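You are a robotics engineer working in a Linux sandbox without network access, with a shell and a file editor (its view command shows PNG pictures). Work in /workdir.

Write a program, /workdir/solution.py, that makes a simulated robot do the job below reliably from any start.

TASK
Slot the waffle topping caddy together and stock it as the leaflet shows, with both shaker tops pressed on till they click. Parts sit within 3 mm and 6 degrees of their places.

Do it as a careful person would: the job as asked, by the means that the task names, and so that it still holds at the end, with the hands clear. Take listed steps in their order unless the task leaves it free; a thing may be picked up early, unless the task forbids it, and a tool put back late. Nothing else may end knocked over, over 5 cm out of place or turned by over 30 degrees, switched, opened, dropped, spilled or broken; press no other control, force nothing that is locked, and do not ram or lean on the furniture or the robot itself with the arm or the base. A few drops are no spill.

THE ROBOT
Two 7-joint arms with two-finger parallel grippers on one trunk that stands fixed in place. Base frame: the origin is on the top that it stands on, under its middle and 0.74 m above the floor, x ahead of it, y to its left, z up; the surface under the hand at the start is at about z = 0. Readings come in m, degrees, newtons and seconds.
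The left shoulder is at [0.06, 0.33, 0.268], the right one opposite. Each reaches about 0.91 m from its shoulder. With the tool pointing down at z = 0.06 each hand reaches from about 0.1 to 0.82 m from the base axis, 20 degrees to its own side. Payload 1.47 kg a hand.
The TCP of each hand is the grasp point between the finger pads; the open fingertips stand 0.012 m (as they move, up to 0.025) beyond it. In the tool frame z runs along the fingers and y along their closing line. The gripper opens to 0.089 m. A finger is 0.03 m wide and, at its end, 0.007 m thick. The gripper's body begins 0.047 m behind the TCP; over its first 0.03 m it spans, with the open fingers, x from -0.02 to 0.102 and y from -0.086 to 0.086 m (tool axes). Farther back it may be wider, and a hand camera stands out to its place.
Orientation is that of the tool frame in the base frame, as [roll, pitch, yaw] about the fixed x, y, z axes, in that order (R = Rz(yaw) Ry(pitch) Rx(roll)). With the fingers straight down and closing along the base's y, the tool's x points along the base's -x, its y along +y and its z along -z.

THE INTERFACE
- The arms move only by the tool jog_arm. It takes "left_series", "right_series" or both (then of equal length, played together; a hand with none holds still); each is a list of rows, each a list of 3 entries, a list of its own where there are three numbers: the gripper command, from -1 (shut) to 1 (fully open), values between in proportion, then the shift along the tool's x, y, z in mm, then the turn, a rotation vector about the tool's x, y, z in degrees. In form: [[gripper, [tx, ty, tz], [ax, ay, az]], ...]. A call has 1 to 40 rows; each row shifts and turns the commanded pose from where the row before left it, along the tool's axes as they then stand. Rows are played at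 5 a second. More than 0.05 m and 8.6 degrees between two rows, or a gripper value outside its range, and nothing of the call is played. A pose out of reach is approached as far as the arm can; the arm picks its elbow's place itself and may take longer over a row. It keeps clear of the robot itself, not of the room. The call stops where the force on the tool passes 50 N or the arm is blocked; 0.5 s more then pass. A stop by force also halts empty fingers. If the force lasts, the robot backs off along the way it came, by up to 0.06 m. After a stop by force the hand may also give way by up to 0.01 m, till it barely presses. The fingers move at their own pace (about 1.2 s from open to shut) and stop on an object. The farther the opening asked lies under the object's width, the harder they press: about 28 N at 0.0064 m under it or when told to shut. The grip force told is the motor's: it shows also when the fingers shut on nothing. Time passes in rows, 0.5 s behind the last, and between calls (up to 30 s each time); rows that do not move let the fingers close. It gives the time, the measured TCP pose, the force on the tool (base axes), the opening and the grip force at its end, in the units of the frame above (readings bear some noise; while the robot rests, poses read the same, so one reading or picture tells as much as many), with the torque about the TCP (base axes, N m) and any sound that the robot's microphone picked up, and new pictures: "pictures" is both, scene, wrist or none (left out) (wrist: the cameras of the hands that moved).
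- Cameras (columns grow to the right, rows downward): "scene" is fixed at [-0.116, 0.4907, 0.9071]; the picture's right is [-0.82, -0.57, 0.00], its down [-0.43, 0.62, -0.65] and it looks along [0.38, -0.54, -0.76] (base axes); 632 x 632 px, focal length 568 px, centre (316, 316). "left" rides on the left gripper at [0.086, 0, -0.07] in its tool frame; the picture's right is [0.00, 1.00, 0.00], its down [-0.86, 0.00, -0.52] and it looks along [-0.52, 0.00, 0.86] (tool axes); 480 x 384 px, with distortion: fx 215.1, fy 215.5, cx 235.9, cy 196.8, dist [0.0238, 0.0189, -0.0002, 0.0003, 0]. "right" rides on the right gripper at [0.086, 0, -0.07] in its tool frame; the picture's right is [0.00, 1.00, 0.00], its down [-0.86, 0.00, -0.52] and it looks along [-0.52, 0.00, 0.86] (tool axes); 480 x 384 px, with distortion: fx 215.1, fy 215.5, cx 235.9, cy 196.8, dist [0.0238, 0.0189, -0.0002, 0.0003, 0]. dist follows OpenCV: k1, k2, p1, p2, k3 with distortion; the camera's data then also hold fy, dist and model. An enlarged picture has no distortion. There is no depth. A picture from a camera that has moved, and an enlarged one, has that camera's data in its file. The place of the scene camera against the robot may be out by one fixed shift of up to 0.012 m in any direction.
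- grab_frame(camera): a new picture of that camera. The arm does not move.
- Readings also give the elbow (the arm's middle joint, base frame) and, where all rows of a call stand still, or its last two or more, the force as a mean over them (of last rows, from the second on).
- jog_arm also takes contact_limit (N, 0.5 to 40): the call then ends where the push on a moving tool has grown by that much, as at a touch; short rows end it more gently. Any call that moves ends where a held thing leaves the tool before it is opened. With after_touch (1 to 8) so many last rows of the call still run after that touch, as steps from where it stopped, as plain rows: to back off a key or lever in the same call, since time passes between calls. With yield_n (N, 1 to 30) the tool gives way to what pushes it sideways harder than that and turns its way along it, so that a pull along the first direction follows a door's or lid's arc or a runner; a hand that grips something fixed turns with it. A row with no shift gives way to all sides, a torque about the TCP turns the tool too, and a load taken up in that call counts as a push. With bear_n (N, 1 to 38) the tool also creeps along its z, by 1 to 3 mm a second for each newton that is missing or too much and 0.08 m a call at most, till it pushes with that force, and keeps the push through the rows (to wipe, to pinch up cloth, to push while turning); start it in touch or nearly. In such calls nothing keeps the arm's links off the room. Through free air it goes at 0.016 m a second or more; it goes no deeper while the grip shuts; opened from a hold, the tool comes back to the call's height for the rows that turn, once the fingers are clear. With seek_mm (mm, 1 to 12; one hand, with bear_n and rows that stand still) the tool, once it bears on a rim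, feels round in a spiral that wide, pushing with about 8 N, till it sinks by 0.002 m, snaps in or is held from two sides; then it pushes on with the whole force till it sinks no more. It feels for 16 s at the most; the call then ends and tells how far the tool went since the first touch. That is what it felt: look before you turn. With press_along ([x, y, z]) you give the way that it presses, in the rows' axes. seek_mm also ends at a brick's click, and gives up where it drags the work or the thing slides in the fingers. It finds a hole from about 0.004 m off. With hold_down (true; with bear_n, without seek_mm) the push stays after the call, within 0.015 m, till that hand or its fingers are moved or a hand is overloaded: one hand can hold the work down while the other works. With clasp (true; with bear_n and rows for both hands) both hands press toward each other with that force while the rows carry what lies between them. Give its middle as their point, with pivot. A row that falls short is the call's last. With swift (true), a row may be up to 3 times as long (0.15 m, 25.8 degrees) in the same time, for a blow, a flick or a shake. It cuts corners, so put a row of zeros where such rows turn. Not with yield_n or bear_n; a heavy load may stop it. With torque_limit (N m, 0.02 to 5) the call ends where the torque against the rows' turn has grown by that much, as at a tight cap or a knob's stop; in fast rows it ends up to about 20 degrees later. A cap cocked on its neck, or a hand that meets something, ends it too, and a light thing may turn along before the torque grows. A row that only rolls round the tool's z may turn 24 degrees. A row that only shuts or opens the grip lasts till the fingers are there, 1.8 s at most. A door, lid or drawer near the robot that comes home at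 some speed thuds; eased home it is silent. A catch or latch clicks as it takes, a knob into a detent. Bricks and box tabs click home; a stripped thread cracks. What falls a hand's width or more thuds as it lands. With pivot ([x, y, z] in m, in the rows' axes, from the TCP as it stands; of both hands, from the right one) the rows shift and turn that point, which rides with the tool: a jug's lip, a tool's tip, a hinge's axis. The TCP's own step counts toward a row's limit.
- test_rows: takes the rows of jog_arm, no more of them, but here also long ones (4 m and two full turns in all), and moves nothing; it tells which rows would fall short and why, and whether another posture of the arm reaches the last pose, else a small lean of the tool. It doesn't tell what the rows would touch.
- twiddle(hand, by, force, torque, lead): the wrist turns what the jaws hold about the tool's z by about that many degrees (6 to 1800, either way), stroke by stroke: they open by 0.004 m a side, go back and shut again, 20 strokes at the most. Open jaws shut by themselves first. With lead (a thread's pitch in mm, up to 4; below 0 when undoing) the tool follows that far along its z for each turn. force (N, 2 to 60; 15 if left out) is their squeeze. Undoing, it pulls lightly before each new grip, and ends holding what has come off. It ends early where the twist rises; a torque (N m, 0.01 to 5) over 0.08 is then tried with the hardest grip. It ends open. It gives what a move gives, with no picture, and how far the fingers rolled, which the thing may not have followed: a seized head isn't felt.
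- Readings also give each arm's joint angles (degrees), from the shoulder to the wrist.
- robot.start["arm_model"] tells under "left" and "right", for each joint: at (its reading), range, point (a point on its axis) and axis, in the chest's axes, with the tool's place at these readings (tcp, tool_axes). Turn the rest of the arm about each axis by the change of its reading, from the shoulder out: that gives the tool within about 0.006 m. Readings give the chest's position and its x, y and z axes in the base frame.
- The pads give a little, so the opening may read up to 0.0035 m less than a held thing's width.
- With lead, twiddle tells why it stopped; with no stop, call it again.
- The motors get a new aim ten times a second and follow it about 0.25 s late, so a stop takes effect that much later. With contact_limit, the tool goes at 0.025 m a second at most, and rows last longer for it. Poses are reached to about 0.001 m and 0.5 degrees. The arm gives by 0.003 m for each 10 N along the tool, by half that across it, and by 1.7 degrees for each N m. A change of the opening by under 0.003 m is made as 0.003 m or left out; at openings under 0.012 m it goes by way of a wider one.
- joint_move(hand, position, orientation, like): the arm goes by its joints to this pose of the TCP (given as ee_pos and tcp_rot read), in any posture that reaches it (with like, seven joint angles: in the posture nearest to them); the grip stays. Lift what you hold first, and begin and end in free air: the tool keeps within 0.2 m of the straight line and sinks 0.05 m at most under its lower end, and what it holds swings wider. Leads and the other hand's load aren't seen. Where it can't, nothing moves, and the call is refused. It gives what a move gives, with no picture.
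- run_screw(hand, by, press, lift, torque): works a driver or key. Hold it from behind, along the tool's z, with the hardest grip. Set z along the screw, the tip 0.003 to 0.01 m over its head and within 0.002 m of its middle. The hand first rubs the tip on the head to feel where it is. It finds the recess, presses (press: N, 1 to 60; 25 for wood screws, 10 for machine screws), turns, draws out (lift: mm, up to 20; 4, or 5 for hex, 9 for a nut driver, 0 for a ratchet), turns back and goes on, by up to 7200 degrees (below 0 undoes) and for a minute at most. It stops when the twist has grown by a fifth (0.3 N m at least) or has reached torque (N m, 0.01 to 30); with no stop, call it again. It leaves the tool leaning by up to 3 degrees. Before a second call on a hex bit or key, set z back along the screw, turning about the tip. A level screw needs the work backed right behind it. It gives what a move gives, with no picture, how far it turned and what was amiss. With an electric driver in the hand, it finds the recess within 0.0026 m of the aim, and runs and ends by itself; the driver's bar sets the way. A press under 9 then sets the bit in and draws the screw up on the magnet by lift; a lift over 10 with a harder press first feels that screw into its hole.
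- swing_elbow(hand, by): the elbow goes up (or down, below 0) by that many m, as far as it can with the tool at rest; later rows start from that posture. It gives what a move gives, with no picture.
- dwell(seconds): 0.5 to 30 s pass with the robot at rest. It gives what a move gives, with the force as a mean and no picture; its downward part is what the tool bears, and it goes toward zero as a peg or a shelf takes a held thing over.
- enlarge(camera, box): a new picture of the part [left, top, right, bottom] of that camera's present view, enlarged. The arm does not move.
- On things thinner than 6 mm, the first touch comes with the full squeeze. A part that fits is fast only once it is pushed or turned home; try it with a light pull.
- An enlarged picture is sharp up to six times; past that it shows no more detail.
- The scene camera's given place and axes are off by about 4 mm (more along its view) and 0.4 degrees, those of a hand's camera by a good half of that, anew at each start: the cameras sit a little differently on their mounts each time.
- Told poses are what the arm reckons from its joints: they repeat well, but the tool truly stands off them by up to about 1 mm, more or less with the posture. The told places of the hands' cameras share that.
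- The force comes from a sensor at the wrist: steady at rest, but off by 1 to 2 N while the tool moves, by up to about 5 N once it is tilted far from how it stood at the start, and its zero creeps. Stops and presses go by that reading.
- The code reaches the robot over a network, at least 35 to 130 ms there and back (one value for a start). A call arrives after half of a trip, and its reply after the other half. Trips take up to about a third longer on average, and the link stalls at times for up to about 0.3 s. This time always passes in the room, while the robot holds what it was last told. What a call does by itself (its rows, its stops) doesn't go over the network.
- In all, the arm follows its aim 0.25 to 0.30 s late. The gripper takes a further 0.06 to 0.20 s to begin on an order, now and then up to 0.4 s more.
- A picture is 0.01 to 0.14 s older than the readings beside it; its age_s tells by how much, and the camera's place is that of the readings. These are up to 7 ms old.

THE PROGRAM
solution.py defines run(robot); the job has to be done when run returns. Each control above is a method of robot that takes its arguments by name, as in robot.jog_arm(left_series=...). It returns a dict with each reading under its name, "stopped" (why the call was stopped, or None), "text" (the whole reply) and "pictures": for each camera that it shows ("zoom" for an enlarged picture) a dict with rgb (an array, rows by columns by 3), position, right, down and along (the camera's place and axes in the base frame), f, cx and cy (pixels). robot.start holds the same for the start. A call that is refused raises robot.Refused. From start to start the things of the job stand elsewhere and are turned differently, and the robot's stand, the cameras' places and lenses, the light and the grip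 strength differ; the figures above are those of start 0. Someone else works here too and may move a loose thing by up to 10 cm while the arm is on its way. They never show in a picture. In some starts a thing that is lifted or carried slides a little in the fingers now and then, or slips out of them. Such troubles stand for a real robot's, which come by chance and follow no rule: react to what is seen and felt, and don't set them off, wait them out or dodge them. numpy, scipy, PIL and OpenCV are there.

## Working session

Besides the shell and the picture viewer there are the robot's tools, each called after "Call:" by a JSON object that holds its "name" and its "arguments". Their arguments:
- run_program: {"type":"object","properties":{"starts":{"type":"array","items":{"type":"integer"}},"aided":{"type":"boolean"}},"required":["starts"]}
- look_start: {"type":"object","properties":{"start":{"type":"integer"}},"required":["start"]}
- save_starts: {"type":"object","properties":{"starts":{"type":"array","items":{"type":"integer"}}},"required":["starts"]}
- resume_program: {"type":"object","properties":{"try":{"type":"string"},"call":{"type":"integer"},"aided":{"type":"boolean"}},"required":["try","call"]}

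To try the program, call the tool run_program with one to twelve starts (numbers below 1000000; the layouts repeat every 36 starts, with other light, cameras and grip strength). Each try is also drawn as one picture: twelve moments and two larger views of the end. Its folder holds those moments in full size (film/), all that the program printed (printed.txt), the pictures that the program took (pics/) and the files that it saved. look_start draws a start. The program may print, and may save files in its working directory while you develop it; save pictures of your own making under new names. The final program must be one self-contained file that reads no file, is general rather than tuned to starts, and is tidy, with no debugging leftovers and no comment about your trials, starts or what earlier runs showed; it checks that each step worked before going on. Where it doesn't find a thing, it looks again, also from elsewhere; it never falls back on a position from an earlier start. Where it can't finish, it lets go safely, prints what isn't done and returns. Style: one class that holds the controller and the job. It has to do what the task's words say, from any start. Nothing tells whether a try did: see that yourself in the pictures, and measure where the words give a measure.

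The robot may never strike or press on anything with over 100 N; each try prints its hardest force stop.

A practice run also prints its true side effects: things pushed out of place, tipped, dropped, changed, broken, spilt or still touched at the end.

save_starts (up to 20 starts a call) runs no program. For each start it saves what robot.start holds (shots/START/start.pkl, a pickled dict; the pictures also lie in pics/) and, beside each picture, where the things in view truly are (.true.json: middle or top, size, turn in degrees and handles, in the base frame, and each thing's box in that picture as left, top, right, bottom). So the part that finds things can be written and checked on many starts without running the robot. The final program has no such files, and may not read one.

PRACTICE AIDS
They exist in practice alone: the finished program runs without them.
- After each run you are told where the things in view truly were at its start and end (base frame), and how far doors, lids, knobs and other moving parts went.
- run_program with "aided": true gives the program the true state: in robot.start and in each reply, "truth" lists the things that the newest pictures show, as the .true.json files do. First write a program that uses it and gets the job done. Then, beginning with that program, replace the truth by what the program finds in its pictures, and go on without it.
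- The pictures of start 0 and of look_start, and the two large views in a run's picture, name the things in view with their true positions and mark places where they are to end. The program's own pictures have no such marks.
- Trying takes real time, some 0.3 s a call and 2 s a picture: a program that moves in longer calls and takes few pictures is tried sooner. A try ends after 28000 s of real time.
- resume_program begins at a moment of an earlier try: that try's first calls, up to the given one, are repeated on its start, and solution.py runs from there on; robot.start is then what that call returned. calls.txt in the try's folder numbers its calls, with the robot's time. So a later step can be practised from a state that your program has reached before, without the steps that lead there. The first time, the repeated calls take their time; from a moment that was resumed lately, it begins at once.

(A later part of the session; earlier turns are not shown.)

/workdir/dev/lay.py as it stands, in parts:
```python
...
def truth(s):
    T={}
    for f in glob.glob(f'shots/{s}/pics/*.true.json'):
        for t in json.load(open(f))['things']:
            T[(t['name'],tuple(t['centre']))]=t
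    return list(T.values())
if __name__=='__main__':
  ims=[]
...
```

Call:
{"name": "run_program", "arguments": {"starts": [0]}}

```text
start 0: the program ran to its end; ended at 2 s after 12 calls; force stops 0; side effects: none; picture: runs/005_start0/film.png
truly, at the start (base frame, m): cross divider middle [0.408, 0.213, 0.028], turned -67.0 degrees; cross divider middle [0.459, 0.235, 0.028], turned -67.0 degrees; handle board middle [0.509, 0.256, 0.072], turned -67.0 degrees; toppings sign middle [0.221, 0.202, 0.022], turned 80.0 degrees; sugar shaker middle [0.411, -0.317, 0.043], turned -29.0 degrees; cinnamon shaker middle [0.344, -0.169, 0.043], turned 159.0 degrees; strawberry sauce bottle middle [0.142, -0.195, 0.065], turned 1.0 degrees; caramel sauce bottle middle [0.3, -0.275, 0.065], turned -114.0 degrees; sprinkles jar middle [0.201, -0.283, 0.044], turned -165.0 degrees; blueberry jar middle [0.161, -0.016, 0.044], turned -93.0 degrees; shaker top middle [0.409, 0.058, 0.009], turned -13.0 degrees; shaker top middle [0.432, -0.14, 0.009], turned 33.0 degrees; divider rest middle [0.459, 0.235, 0.011], turned -67.0 degrees; leaflet middle [0.6, -0.309, 0.133], turned -94.0 degrees; caddy base middle [0.289, 0.014, 0.024], turned -93.0 degrees; scrap tray middle [0.433, 0.571, 0.015], turned -93.0 degrees
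truly, at the end (base frame, m): cross divider middle [0.408, 0.213, 0.028], turned -67.0 degrees; cross divider middle [0.459, 0.235, 0.028], turned -67.0 degrees; handle board middle [0.509, 0.256, 0.072], turned -67.0 degrees; toppings sign middle [0.221, 0.202, 0.022], turned 80.0 degrees; sugar shaker middle [0.411, -0.317, 0.043], turned -29.0 degrees; cinnamon shaker middle [0.344, -0.169, 0.043], turned 159.0 degrees; strawberry sauce bottle middle [0.142, -0.195, 0.065], turned 1.0 degrees; caramel sauce bottle middle [0.3, -0.275, 0.065], turned -114.0 degrees; sprinkles jar middle [0.201, -0.283, 0.044], turned -165.0 degrees; blueberry jar middle [0.161, -0.016, 0.044], turned -93.0 degrees; shaker top middle [0.409, 0.058, 0.009], turned -13.0 degrees; shaker top middle [0.432, -0.14, 0.009], turned 33.0 degrees; leaflet middle [0.6, -0.309, 0.133], turned -94.0 degrees; divider rest middle [0.459, 0.235, 0.011], turned -67.0 degrees; scrap tray middle [0.433, 0.571, 0.015], turned -93.0 degrees; caddy base middle [0.289, 0.014, 0.024], turned -93.0 degrees
```

```bash
cd /workdir; ls runs/005_start0/pics; cat > dev/tile.py <<'E'
import sys, numpy as np, cv2
from PIL import Image
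out,cols=sys.argv[1],int(sys.argv[2]); fs=sys.argv[3:]
ims=[]
for f in fs:
    im=np.array(Image.open(f).convert('RGB'))
    if im.shape[:2]!=(384,480):
        s=384/im.shape[0]; im=cv2.resize(im,None,fx=s,fy=s,interpolation=cv2.INTER_AREA)[:384,:480]
        im=np.pad(im,((0,384-im.shape[0]),(0,480-im.shape[1]),(0,0)))
    im=im.copy(); cv2.putText(im,f.split('/')[-1][:-4],(4,14),0,.5,(255,255,0),1); ims.append(im)
while len(ims)%cols: ims.append(ims[0]*0)
Image.fromarray(np.vstack([np.hstack(ims[i:i+cols]) for i in range(0,len(ims),cols)])).save(out)
E
python3 dev/tile.py tmp/a.png 4 runs/005_start0/pics/002*.png runs/005_start0/pics/*zoom.png
```

```text
000_left.json
000_left.png
000_right.json
000_right.png
000_scene.json
000_scene.png
002_right.json
002_right.png
003_zoom.json
003_zoom.png
004_zoom.json
004_zoom.png
005_zoom.json
005_zoom.png
006_zoom.json
006_zoom.png
007_zoom.json
007_zoom.png
008_zoom.json
008_zoom.png
009_zoom.json
009_zoom.png
010_zoom.json
010_zoom.png
011_zoom.json
011_zoom.png
012_zoom.json
012_zoom.png
```

View /workdir/tmp/a.png

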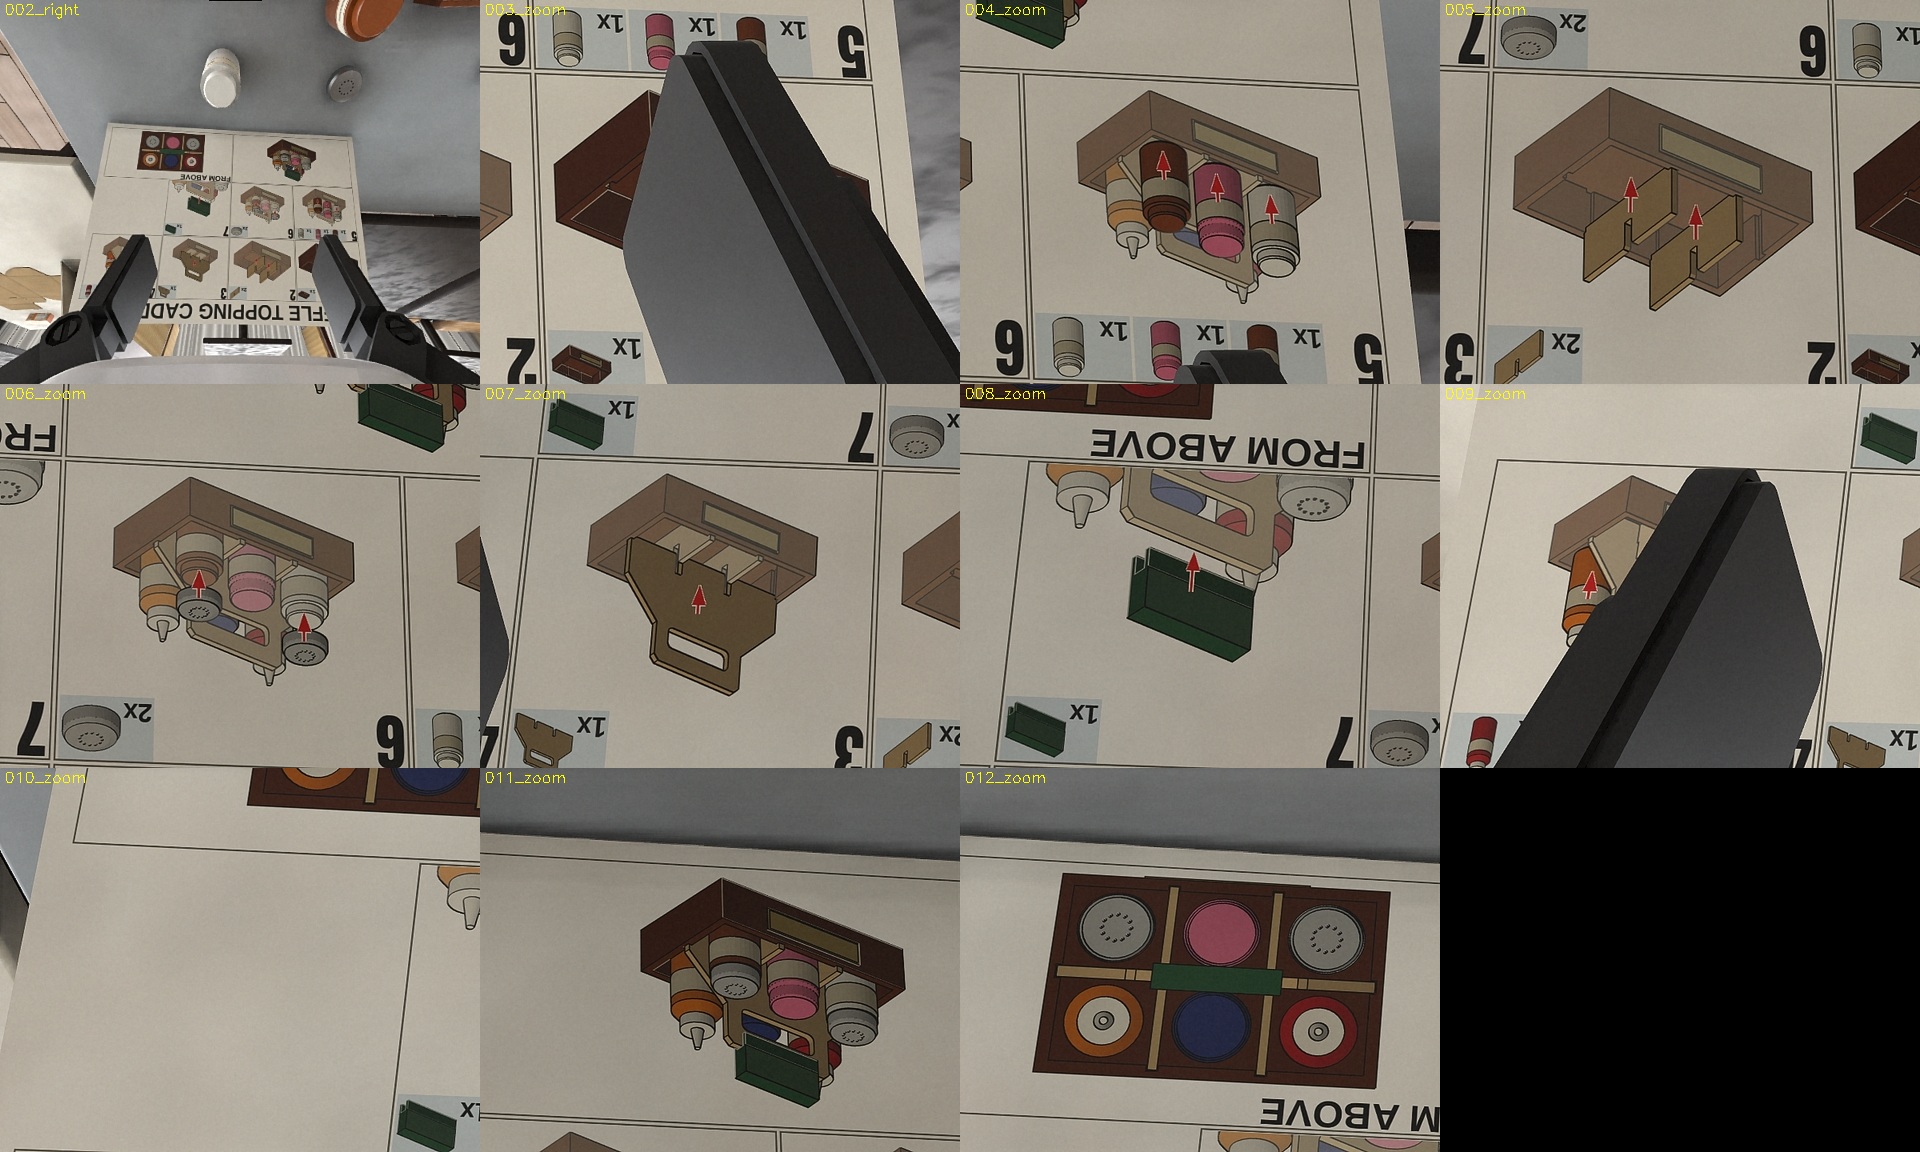

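```bash
cd /workdir
cat > solution.py <<'E'
import numpy as np, pickle
from scipy.spatial.transform import Rotation as Ro
def proj(p,X):
    d=np.array(X)-p['position']; z=d@p['along']
    return p['cx']+p['f']*(d@p['right'])/z, p['cy']+p['f']*(d@p['down'])/z, z
def run(robot):
    log=[]
    def view(h,X,dist,yaw,tilt,zs):
        # camera looks at X from tilt degrees off the vertical; X lies 10 deg above the picture's centre
        R=Ro.from_euler('z',yaw,degrees=True)*Ro.from_euler('x',180,degrees=True)*Ro.from_euler('y',-(tilt-21),degrees=True)
        ray=R.apply([-np.sin(np.radians(21)),0,np.cos(np.radians(21))])
        pos=np.array(X)-ray*dist-R.apply([0.086,0,-0.07])
        try:
            r=robot.joint_move(hand=h,position=[pos[0],pos[1],max(pos[2],0.3)],orientation=list(R.as_euler('xyz',degrees=True)))
        except robot.Refused as e:
            print('refused',e); return
        d=R.inv().apply([0,0,pos[2]-max(pos[2],0.3)])*1000; n=int(np.linalg.norm(d)/30)+1
        z=[[1,[0,0,0],[0,0,0]]]*3
        r=robot.jog_arm(**{h+'_series':[[1,list(d/n),[0,0,0]]]*n+z},pictures='none')
        print(h,np.round(pos,4),r[h+'_ee_pos'],r[h+'_tcp_rot'],r[h+'_joint angles'],r['stopped'])
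        p=robot.grab_frame(camera=h)['pictures'][h]
        log.append((h,r,p))
        for Y,rad in zs:
            u,v,z=proj(p,Y); s=max(p['f']*rad/z,32)
            b=[int(max(0,u-s*1.25)),int(max(0,v-s)),int(min(480,u+s*1.25)),int(min(384,v+s))]
            log.append((h,r,robot.enlarge(camera=h,box=b)['pictures']['zoom']))
        robot.jog_arm(**{h+'_series':[[1,list(-d/n),[0,0,0]]]*n},pictures='none')
    B=np.array([0.289,0.014,0.048])
    view('right',B,0.27,90,0,[(B,0.09),(B+[0.062,0.03,0],0.02),(B+[0,0.1,0],0.02)])
    view('right',B,0.27,0,30,[(B,0.09)])
    view('right',B,0.27,-90,30,[(B,0.09),(B+[0,0.1,-0.02],0.03)])
    view('right',B,0.27,175,35,[(B,0.09),(B+[0.062,0.03,-0.02],0.03)])
    for X in ([0.411,-0.317,0.05],[0.344,-0.169,0.05],[0.3,-0.275,0.07],[0.201,-0.283,0.05],[0.432,-0.14,0.01]):
        view('right',X,0.36,20 if X[0]<0.31 else 140,50,[(X,0.06 if X[2]>.02 else .03)])
    robot.joint_move(hand='right',position=[0.35,-0.35,0.35],orientation=[180,0,90])
    H=np.array([0.509,0.256,0.072]); D=np.array([0.408,0.213,0.028])
    view('left',H,0.36,23,55,[(H,0.09)])
    view('left',H,0.36,203,45,[(H,0.09),(D,0.055)])
    view('left',D,0.33,-67,0,[(D,0.06),(H+[0,0,.06],0.08)])
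    S=np.array([0.221,0.202,0.022])
    view('left',S,0.3,80,55,[(S,0.035)])
    view('left',S,0.3,-10,45,[(S,0.035)])
    view('left',S,0.25,170,25,[(S,0.035)])
    pickle.dump(log,open('log.pkl','wb'))
E
```

```text
(no output)
```

Call:
{"name": "run_program", "arguments": {"starts": [0]}}

```text
start 0: the program ran to its end; ended at 77 s after 78 calls; force stops 0; side effects: none; picture: runs/006_start0/film.png
truly, at the start (base frame, m): cross divider middle [0.408, 0.213, 0.028], turned -67.0 degrees; cross divider middle [0.459, 0.235, 0.028], turned -67.0 degrees; handle board middle [0.509, 0.256, 0.072], turned -67.0 degrees; toppings sign middle [0.221, 0.202, 0.022], turned 80.0 degrees; sugar shaker middle [0.411, -0.317, 0.043], turned -29.0 degrees; cinnamon shaker middle [0.344, -0.169, 0.043], turned 159.0 degrees; strawberry sauce bottle middle [0.142, -0.195, 0.065], turned 1.0 degrees; caramel sauce bottle middle [0.3, -0.275, 0.065], turned -114.0 degrees; sprinkles jar middle [0.201, -0.283, 0.044], turned -165.0 degrees; blueberry jar middle [0.161, -0.016, 0.044], turned -93.0 degrees; shaker top middle [0.409, 0.058, 0.009], turned -13.0 degrees; shaker top middle [0.432, -0.14, 0.009], turned 33.0 degrees; divider rest middle [0.459, 0.235, 0.011], turned -67.0 degrees; leaflet middle [0.6, -0.309, 0.133], turned -94.0 degrees; caddy base middle [0.289, 0.014, 0.024], turned -93.0 degrees; scrap tray middle [0.433, 0.571, 0.015], turned -93.0 degrees
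truly, at the end (base frame, m): cross divider middle [0.408, 0.213, 0.028], turned -67.0 degrees; cross divider middle [0.459, 0.235, 0.028], turned -67.0 degrees; handle board middle [0.509, 0.256, 0.072], turned -67.0 degrees; toppings sign middle [0.221, 0.202, 0.022], turned 80.0 degrees; sugar shaker middle [0.411, -0.317, 0.043], turned -29.0 degrees; cinnamon shaker middle [0.344, -0.169, 0.043], turned 159.0 degrees; strawberry sauce bottle middle [0.142, -0.195, 0.065], turned 1.0 degrees; caramel sauce bottle middle [0.3, -0.275, 0.065], turned -114.0 degrees; sprinkles jar middle [0.201, -0.283, 0.044], turned -165.0 degrees; blueberry jar middle [0.161, -0.016, 0.044], turned -93.0 degrees; shaker top middle [0.409, 0.058, 0.009], turned -13.0 degrees; shaker top middle [0.432, -0.14, 0.009], turned 33.0 degrees; caddy base middle [0.289, 0.014, 0.024], turned -93.0 degrees; leaflet middle [0.6, -0.309, 0.133], turned -94.0 degrees; divider rest middle [0.459, 0.235, 0.011], turned -67.0 degrees
right [ 0.289  -0.0412  0.2218] [0.2887, -0.0412, 0.2214] [-179.9, -21.1, 90.0] [6.2, -36.4, 34.0, 148.9, 44.5, 57.1, -76.4] None
right [0.3281 0.014  0.2261] [0.3284, 0.0143, 0.2258] [-179.9, 9.0, 0.3] [34.1, -1.6, 14.4, 118.2, 7.7, 69.4, 45.1] None
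right [ 0.289  -0.0251  0.2261] [0.289, -0.0253, 0.2261] [-179.8, 8.9, -89.9] [-19.4, -45.8, 56.8, 137.4, 47.1, 73.1, 103.9] None
right [0.2347 0.0187 0.2221] [0.2343, 0.0181, 0.222] [-180.0, 14.0, 175.1] [65.9, -17.9, 4.0, 137.8, -14.6, 57.1, -97.7] None
right [ 0.2834 -0.2099  0.2619] [0.2832, -0.21, 0.2617] [-179.9, 28.9, 140.0] [55.0, -49.6, -0.4, 154.5, -29.7, 79.4, -78.6] None
right [ 0.2164 -0.0619  0.2619] [0.2163, -0.0621, 0.2617] [-179.8, 28.9, 140.1] [58.1, -24.8, 17.7, 136.3, -19.3, 80.3, -61.2] None
right [ 0.4566 -0.218   0.2819] [0.4563, -0.2179, 0.2816] [179.9, 29.0, 19.9] [32.3, 12.8, -17.6, 91.9, 1.0, 104.7, -5.8] None
right [ 0.3576 -0.226   0.2619] [0.3572, -0.2261, 0.2619] [-179.9, 29.0, 20.0] [21.5, -6.2, -1.9, 117.2, -0.3, 98.0, -0.3] None
right [ 0.3044 -0.0329  0.2219] [0.3041, -0.0331, 0.2218] [179.9, 29.0, 140.1] [69.6, -10.7, -3.4, 131.7, -30.3, 70.6, -60.6] None
refused it found no way there; nothing moved
left [0.3732 0.1984 0.2976] [0.3728, 0.1986, 0.2974] [179.9, 24.1, -157.2] [66.6, -43.5, -22.9, 143.1, -40.2, 73.7, -98.5] None
left [0.3864 0.2638 0.2618] [0.3864, 0.2638, 0.262] [-180.0, -20.9, -67.1] [30.5, -40.8, -25.8, 147.8, 1.4, 58.7, -59.0] None
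left [0.2445 0.3352 0.1841] [0.2442, 0.3349, 0.1839] [180.0, 34.0, 80.1] [-48.8, -42.1, 13.7, 159.9, 29.8, 90.2, 31.6] None
left [0.3245 0.1838 0.2052] [0.3239, 0.1834, 0.2049] [-180.0, 24.1, -9.9] [-14.9, -14.3, 36.8, 131.3, 12.3, 84.6, 5.5] None
left [0.2062 0.2046 0.1847] [0.206, 0.2044, 0.1851] [180.0, 4.0, 170.1] [54.1, -67.6, -9.7, 170.1, -11.9, 74.5, -136.8] None
```

```bash
cd /workdir; d=$(ls -d runs/* | tail -1); ls $d; cat $d/printed.txt | cut -c1-220; ls $d/pics/*zoom.png | wc -l; python3 dev/tile.py tmp/a.png 4 $(ls $d/pics/*zoom.png | head -12);  python3 dev/tile.py tmp/b.png 4 $(ls $d/pics/*zoom.png | tail -n +13)
```

```text
calls.txt
film
film.png
log.pkl
pics
printed.txt
solution.py
right [ 0.289  -0.0412  0.2218] [0.2887, -0.0412, 0.2214] [-179.9, -21.1, 90.0] [6.2, -36.4, 34.0, 148.9, 44.5, 57.1, -76.4] None
right [0.3281 0.014  0.2261] [0.3284, 0.0143, 0.2258] [-179.9, 9.0, 0.3] [34.1, -1.6, 14.4, 118.2, 7.7, 69.4, 45.1] None
right [ 0.289  -0.0251  0.2261] [0.289, -0.0253, 0.2261] [-179.8, 8.9, -89.9] [-19.4, -45.8, 56.8, 137.4, 47.1, 73.1, 103.9] None
right [0.2347 0.0187 0.2221] [0.2343, 0.0181, 0.222] [-180.0, 14.0, 175.1] [65.9, -17.9, 4.0, 137.8, -14.6, 57.1, -97.7] None
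right [ 0.2834 -0.2099  0.2619] [0.2832, -0.21, 0.2617] [-179.9, 28.9, 140.0] [55.0, -49.6, -0.4, 154.5, -29.7, 79.4, -78.6] None
right [ 0.2164 -0.0619  0.2619] [0.2163, -0.0621, 0.2617] [-179.8, 28.9, 140.1] [58.1, -24.8, 17.7, 136.3, -19.3, 80.3, -61.2] None
right [ 0.4566 -0.218   0.2819] [0.4563, -0.2179, 0.2816] [179.9, 29.0, 19.9] [32.3, 12.8, -17.6, 91.9, 1.0, 104.7, -5.8] None
right [ 0.3576 -0.226   0.2619] [0.3572, -0.2261, 0.2619] [-179.9, 29.0, 20.0] [21.5, -6.2, -1.9, 117.2, -0.3, 98.0, -0.3] None
right [ 0.3044 -0.0329  0.2219] [0.3041, -0.0331, 0.2218] [179.9, 29.0, 140.1] [69.6, -10.7, -3.4, 131.7, -30.3, 70.6, -60.6] None
refused it found no way there; nothing moved
left [0.3732 0.1984 0.2976] [0.3728, 0.1986, 0.2974] [179.9, 24.1, -157.2] [66.6, -43.5, -22.9, 143.1, -40.2, 73.7, -98.5] None
left [0.3864 0.2638 0.2618] [0.3864, 0.2638, 0.262] [-180.0, -20.9, -67.1] [30.5, -40.8, -25.8, 147.8, 1.4, 58.7, -59.0] None
left [0.2445 0.3352 0.1841] [0.2442, 0.3349, 0.1839] [180.0, 34.0, 80.1] [-48.8, -42.1, 13.7, 159.9, 29.8, 90.2, 31.6] None
left [0.3245 0.1838 0.2052] [0.3239, 0.1834, 0.2049] [-180.0, 24.1, -9.9] [-14.9, -14.3, 36.8, 131.3, 12.3, 84.6, 5.5] None
left [0.2062 0.2046 0.1847] [0.206, 0.2044, 0.1851] [180.0, 4.0, 170.1] [54.1, -67.6, -9.7, 170.1, -11.9, 74.5, -136.8] None
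20
```

View /workdir/tmp/a.png

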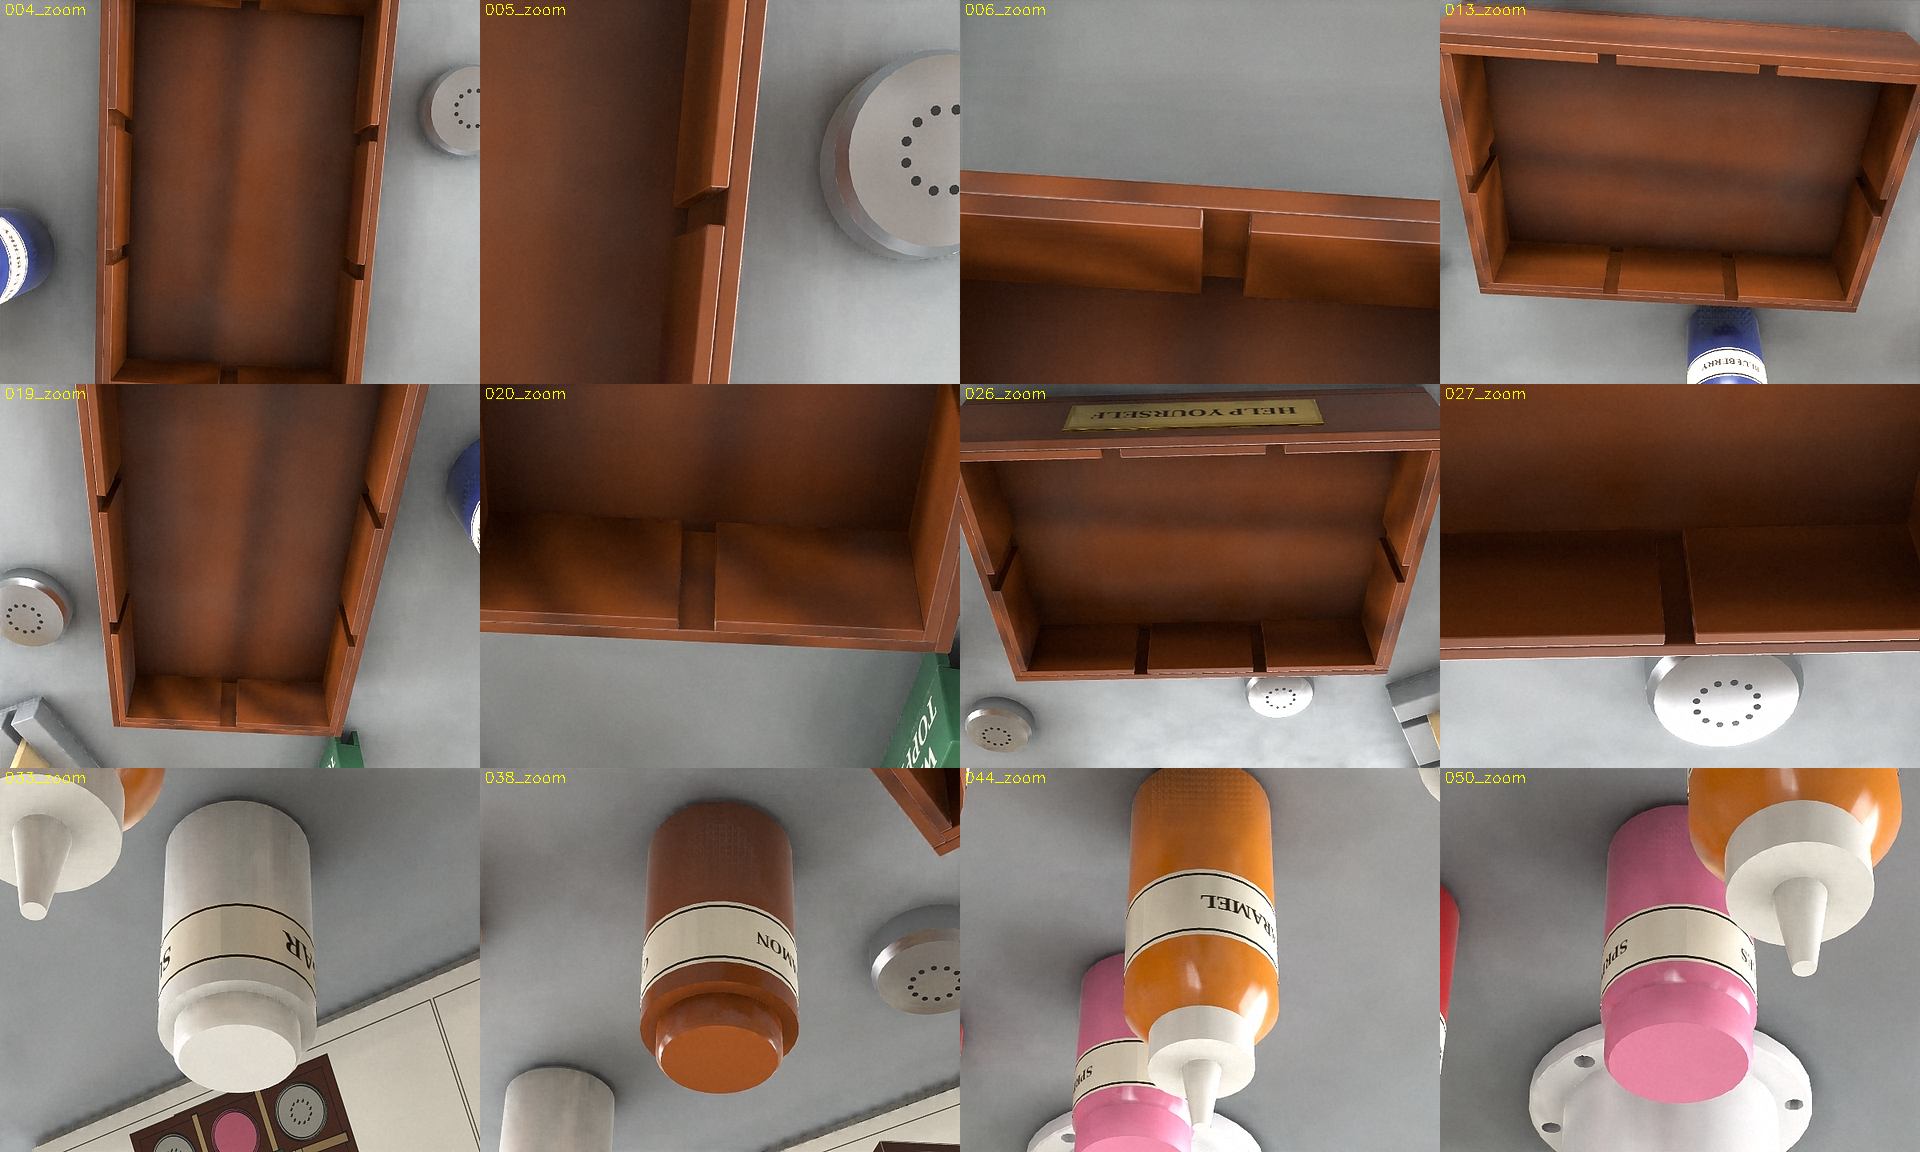

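View /workdir/tmp/b.png

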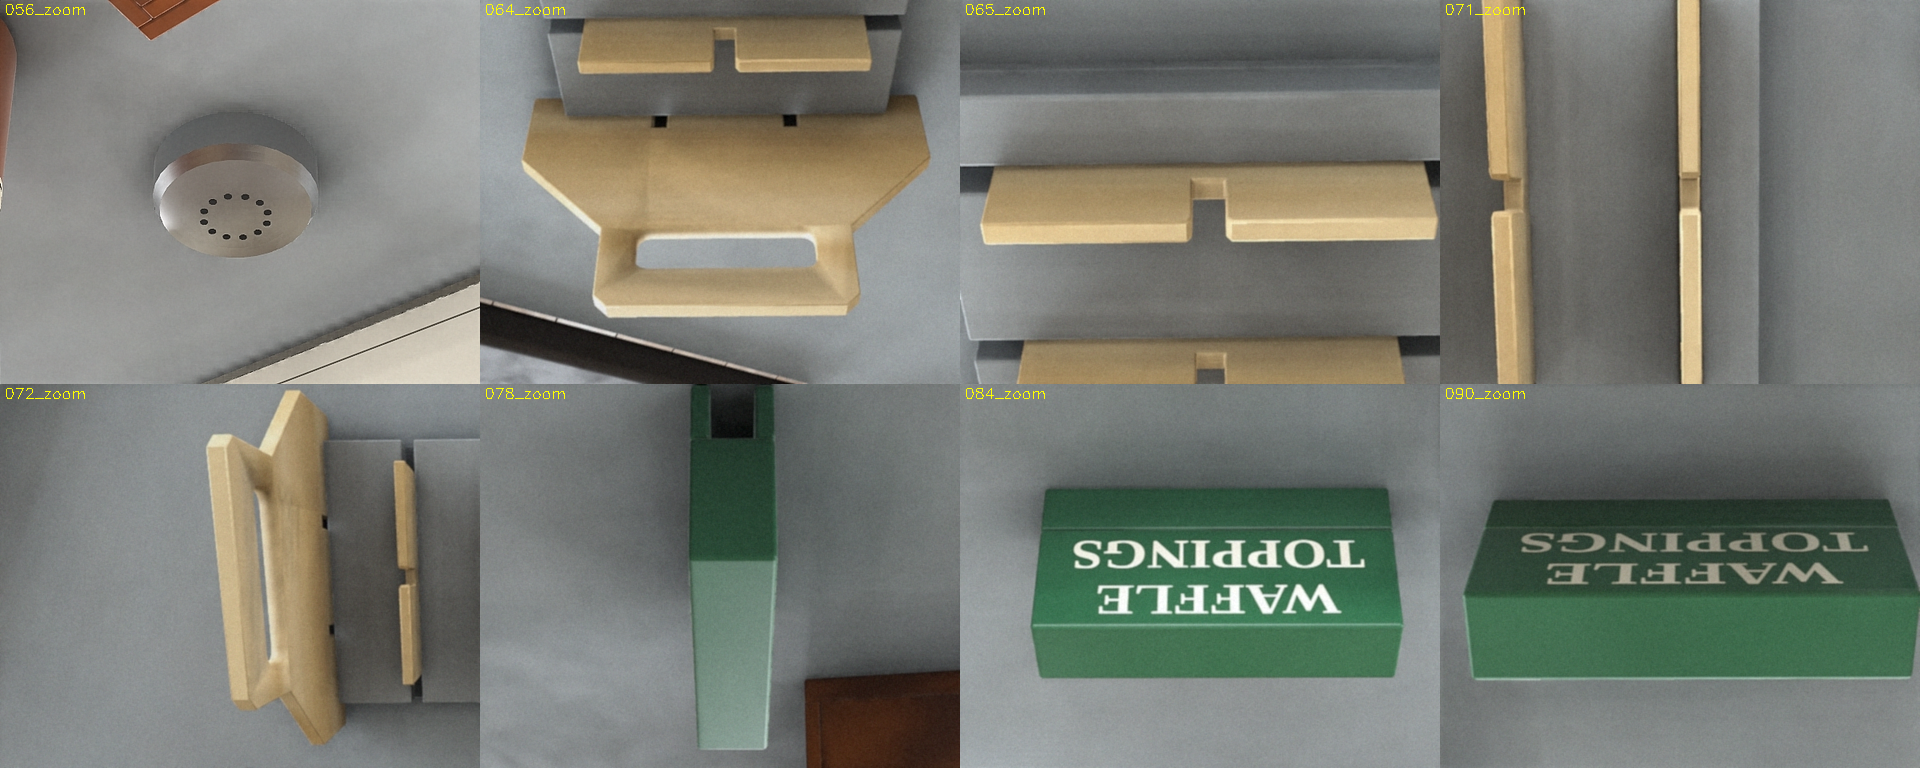

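```bash
cd /workdir; cat > dev/rect.py <<'E'
import pickle, numpy as np, cv2, json
from PIL import Image
def load(f):
    p=json.load(open(f[:-4]+'.json')); p={k:(np.array(v) if isinstance(v,list) else v) for k,v in p.items()}
    p['rgb']=np.array(Image.open(f).convert('RGB')); return p
def proj(p,X):
    d=np.asarray(X)-p['position']; z=d@p['along']; x=(d@p['right'])/z; y=(d@p['down'])/z
    if 'dist' in p:
        k1,k2,p1,p2,k3=p['dist']; r=x*x+y*y; s=1+r*(k1+r*(k2+r*k3))
        x,y=x*s+2*p1*x*y+p2*(r+2*x*x), y*s+p1*(r+2*y*y)+2*p2*x*y
    return np.stack([p['cx']+p['f']*x,p['cy']+p.get('fy',p['f'])*y],-1)
def rect(p,o,a,b,ar,br,s=4,grid=10):
    A,B=np.meshgrid(np.arange(ar[0]*s,ar[1]*s)/s,np.arange(br[1]*s,br[0]*s,-1)/s)
    uv=proj(p,np.array(o)+A[...,None]*np.array(a)/1000+B[...,None]*np.array(b)/1000).astype(np.float32)-0.5
    im=cv2.remap(p['rgb'],uv[...,0],uv[...,1],cv2.INTER_CUBIC)
    ov=im.copy()
    for x in range(int(np.ceil(ar[0]/grid))*grid,ar[1],grid):
        cv2.line(ov,(int((x-ar[0])*s),0),(int((x-ar[0])*s),9999),(0,255,255),1)
    for y in range(int(np.ceil(br[0]/grid))*grid,br[1],grid):
        cv2.line(ov,(0,int((br[1]-y)*s)),(9999,int((br[1]-y)*s)),(0,255,255),1)
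    im=cv2.addWeighted(im,.7,ov,.3,0)
    for x in range(int(np.ceil(ar[0]/grid/2))*grid*2,ar[1],grid*2): cv2.putText(im,str(x),(int((x-ar[0])*s),10),0,.35,(255,255,0),1)
    for y in range(int(np.ceil(br[0]/grid))*grid,br[1],grid): cv2.putText(im,str(y),(0,int((br[1]-y)*s)),0,.35,(255,255,0),1)
    return im
def stack(rows,out):
    def hs(r):
        h=max(i.shape[0] for i in r); return np.hstack([np.pad(i,((0,h-i.shape[0]),(0,4),(0,0))) for i in r])
    rs=[hs(r) for r in rows]; w=max(r.shape[1] for r in rs)
    Image.fromarray(np.vstack([np.pad(r,((0,4),(0,w-r.shape[1]),(0,0))) for r in rs])).save(out)
def ax(d): return np.array([np.cos(np.radians(d)),np.sin(np.radians(d)),0])
if __name__=='__main__':
    L=lambda n:load(f'runs/006_start0/pics/{n:03d}_zoom.png'); Z=np.array([0,0,1.])
    r1=[rect(L(13),[.289,.014,.048],ax(-93),ax(-3),(-112,112),(-75,75)),
        rect(L(64),np.array([.509,.256,0])-ax(23)*.004,ax(-67),Z,(-110,110),(-5,150))]
    r2=[rect(L(65),np.array([.408,.213,0])-ax(23)*.003,ax(-67),Z,(-70,70),(0,60),5),
        rect(L(78),np.array([.221,.202,0])+ax(80)*.04,ax(170),Z,(-20,20),(-5,50),8,5),
        rect(L(84),np.array([.221,.202,0])+ax(-10)*.0085,ax(80),Z,(-50,50),(-5,50),6)]
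    stack([r1,r2],'tmp/a.png')
E
python3 dev/rect.py
```

```text
(no output)
```

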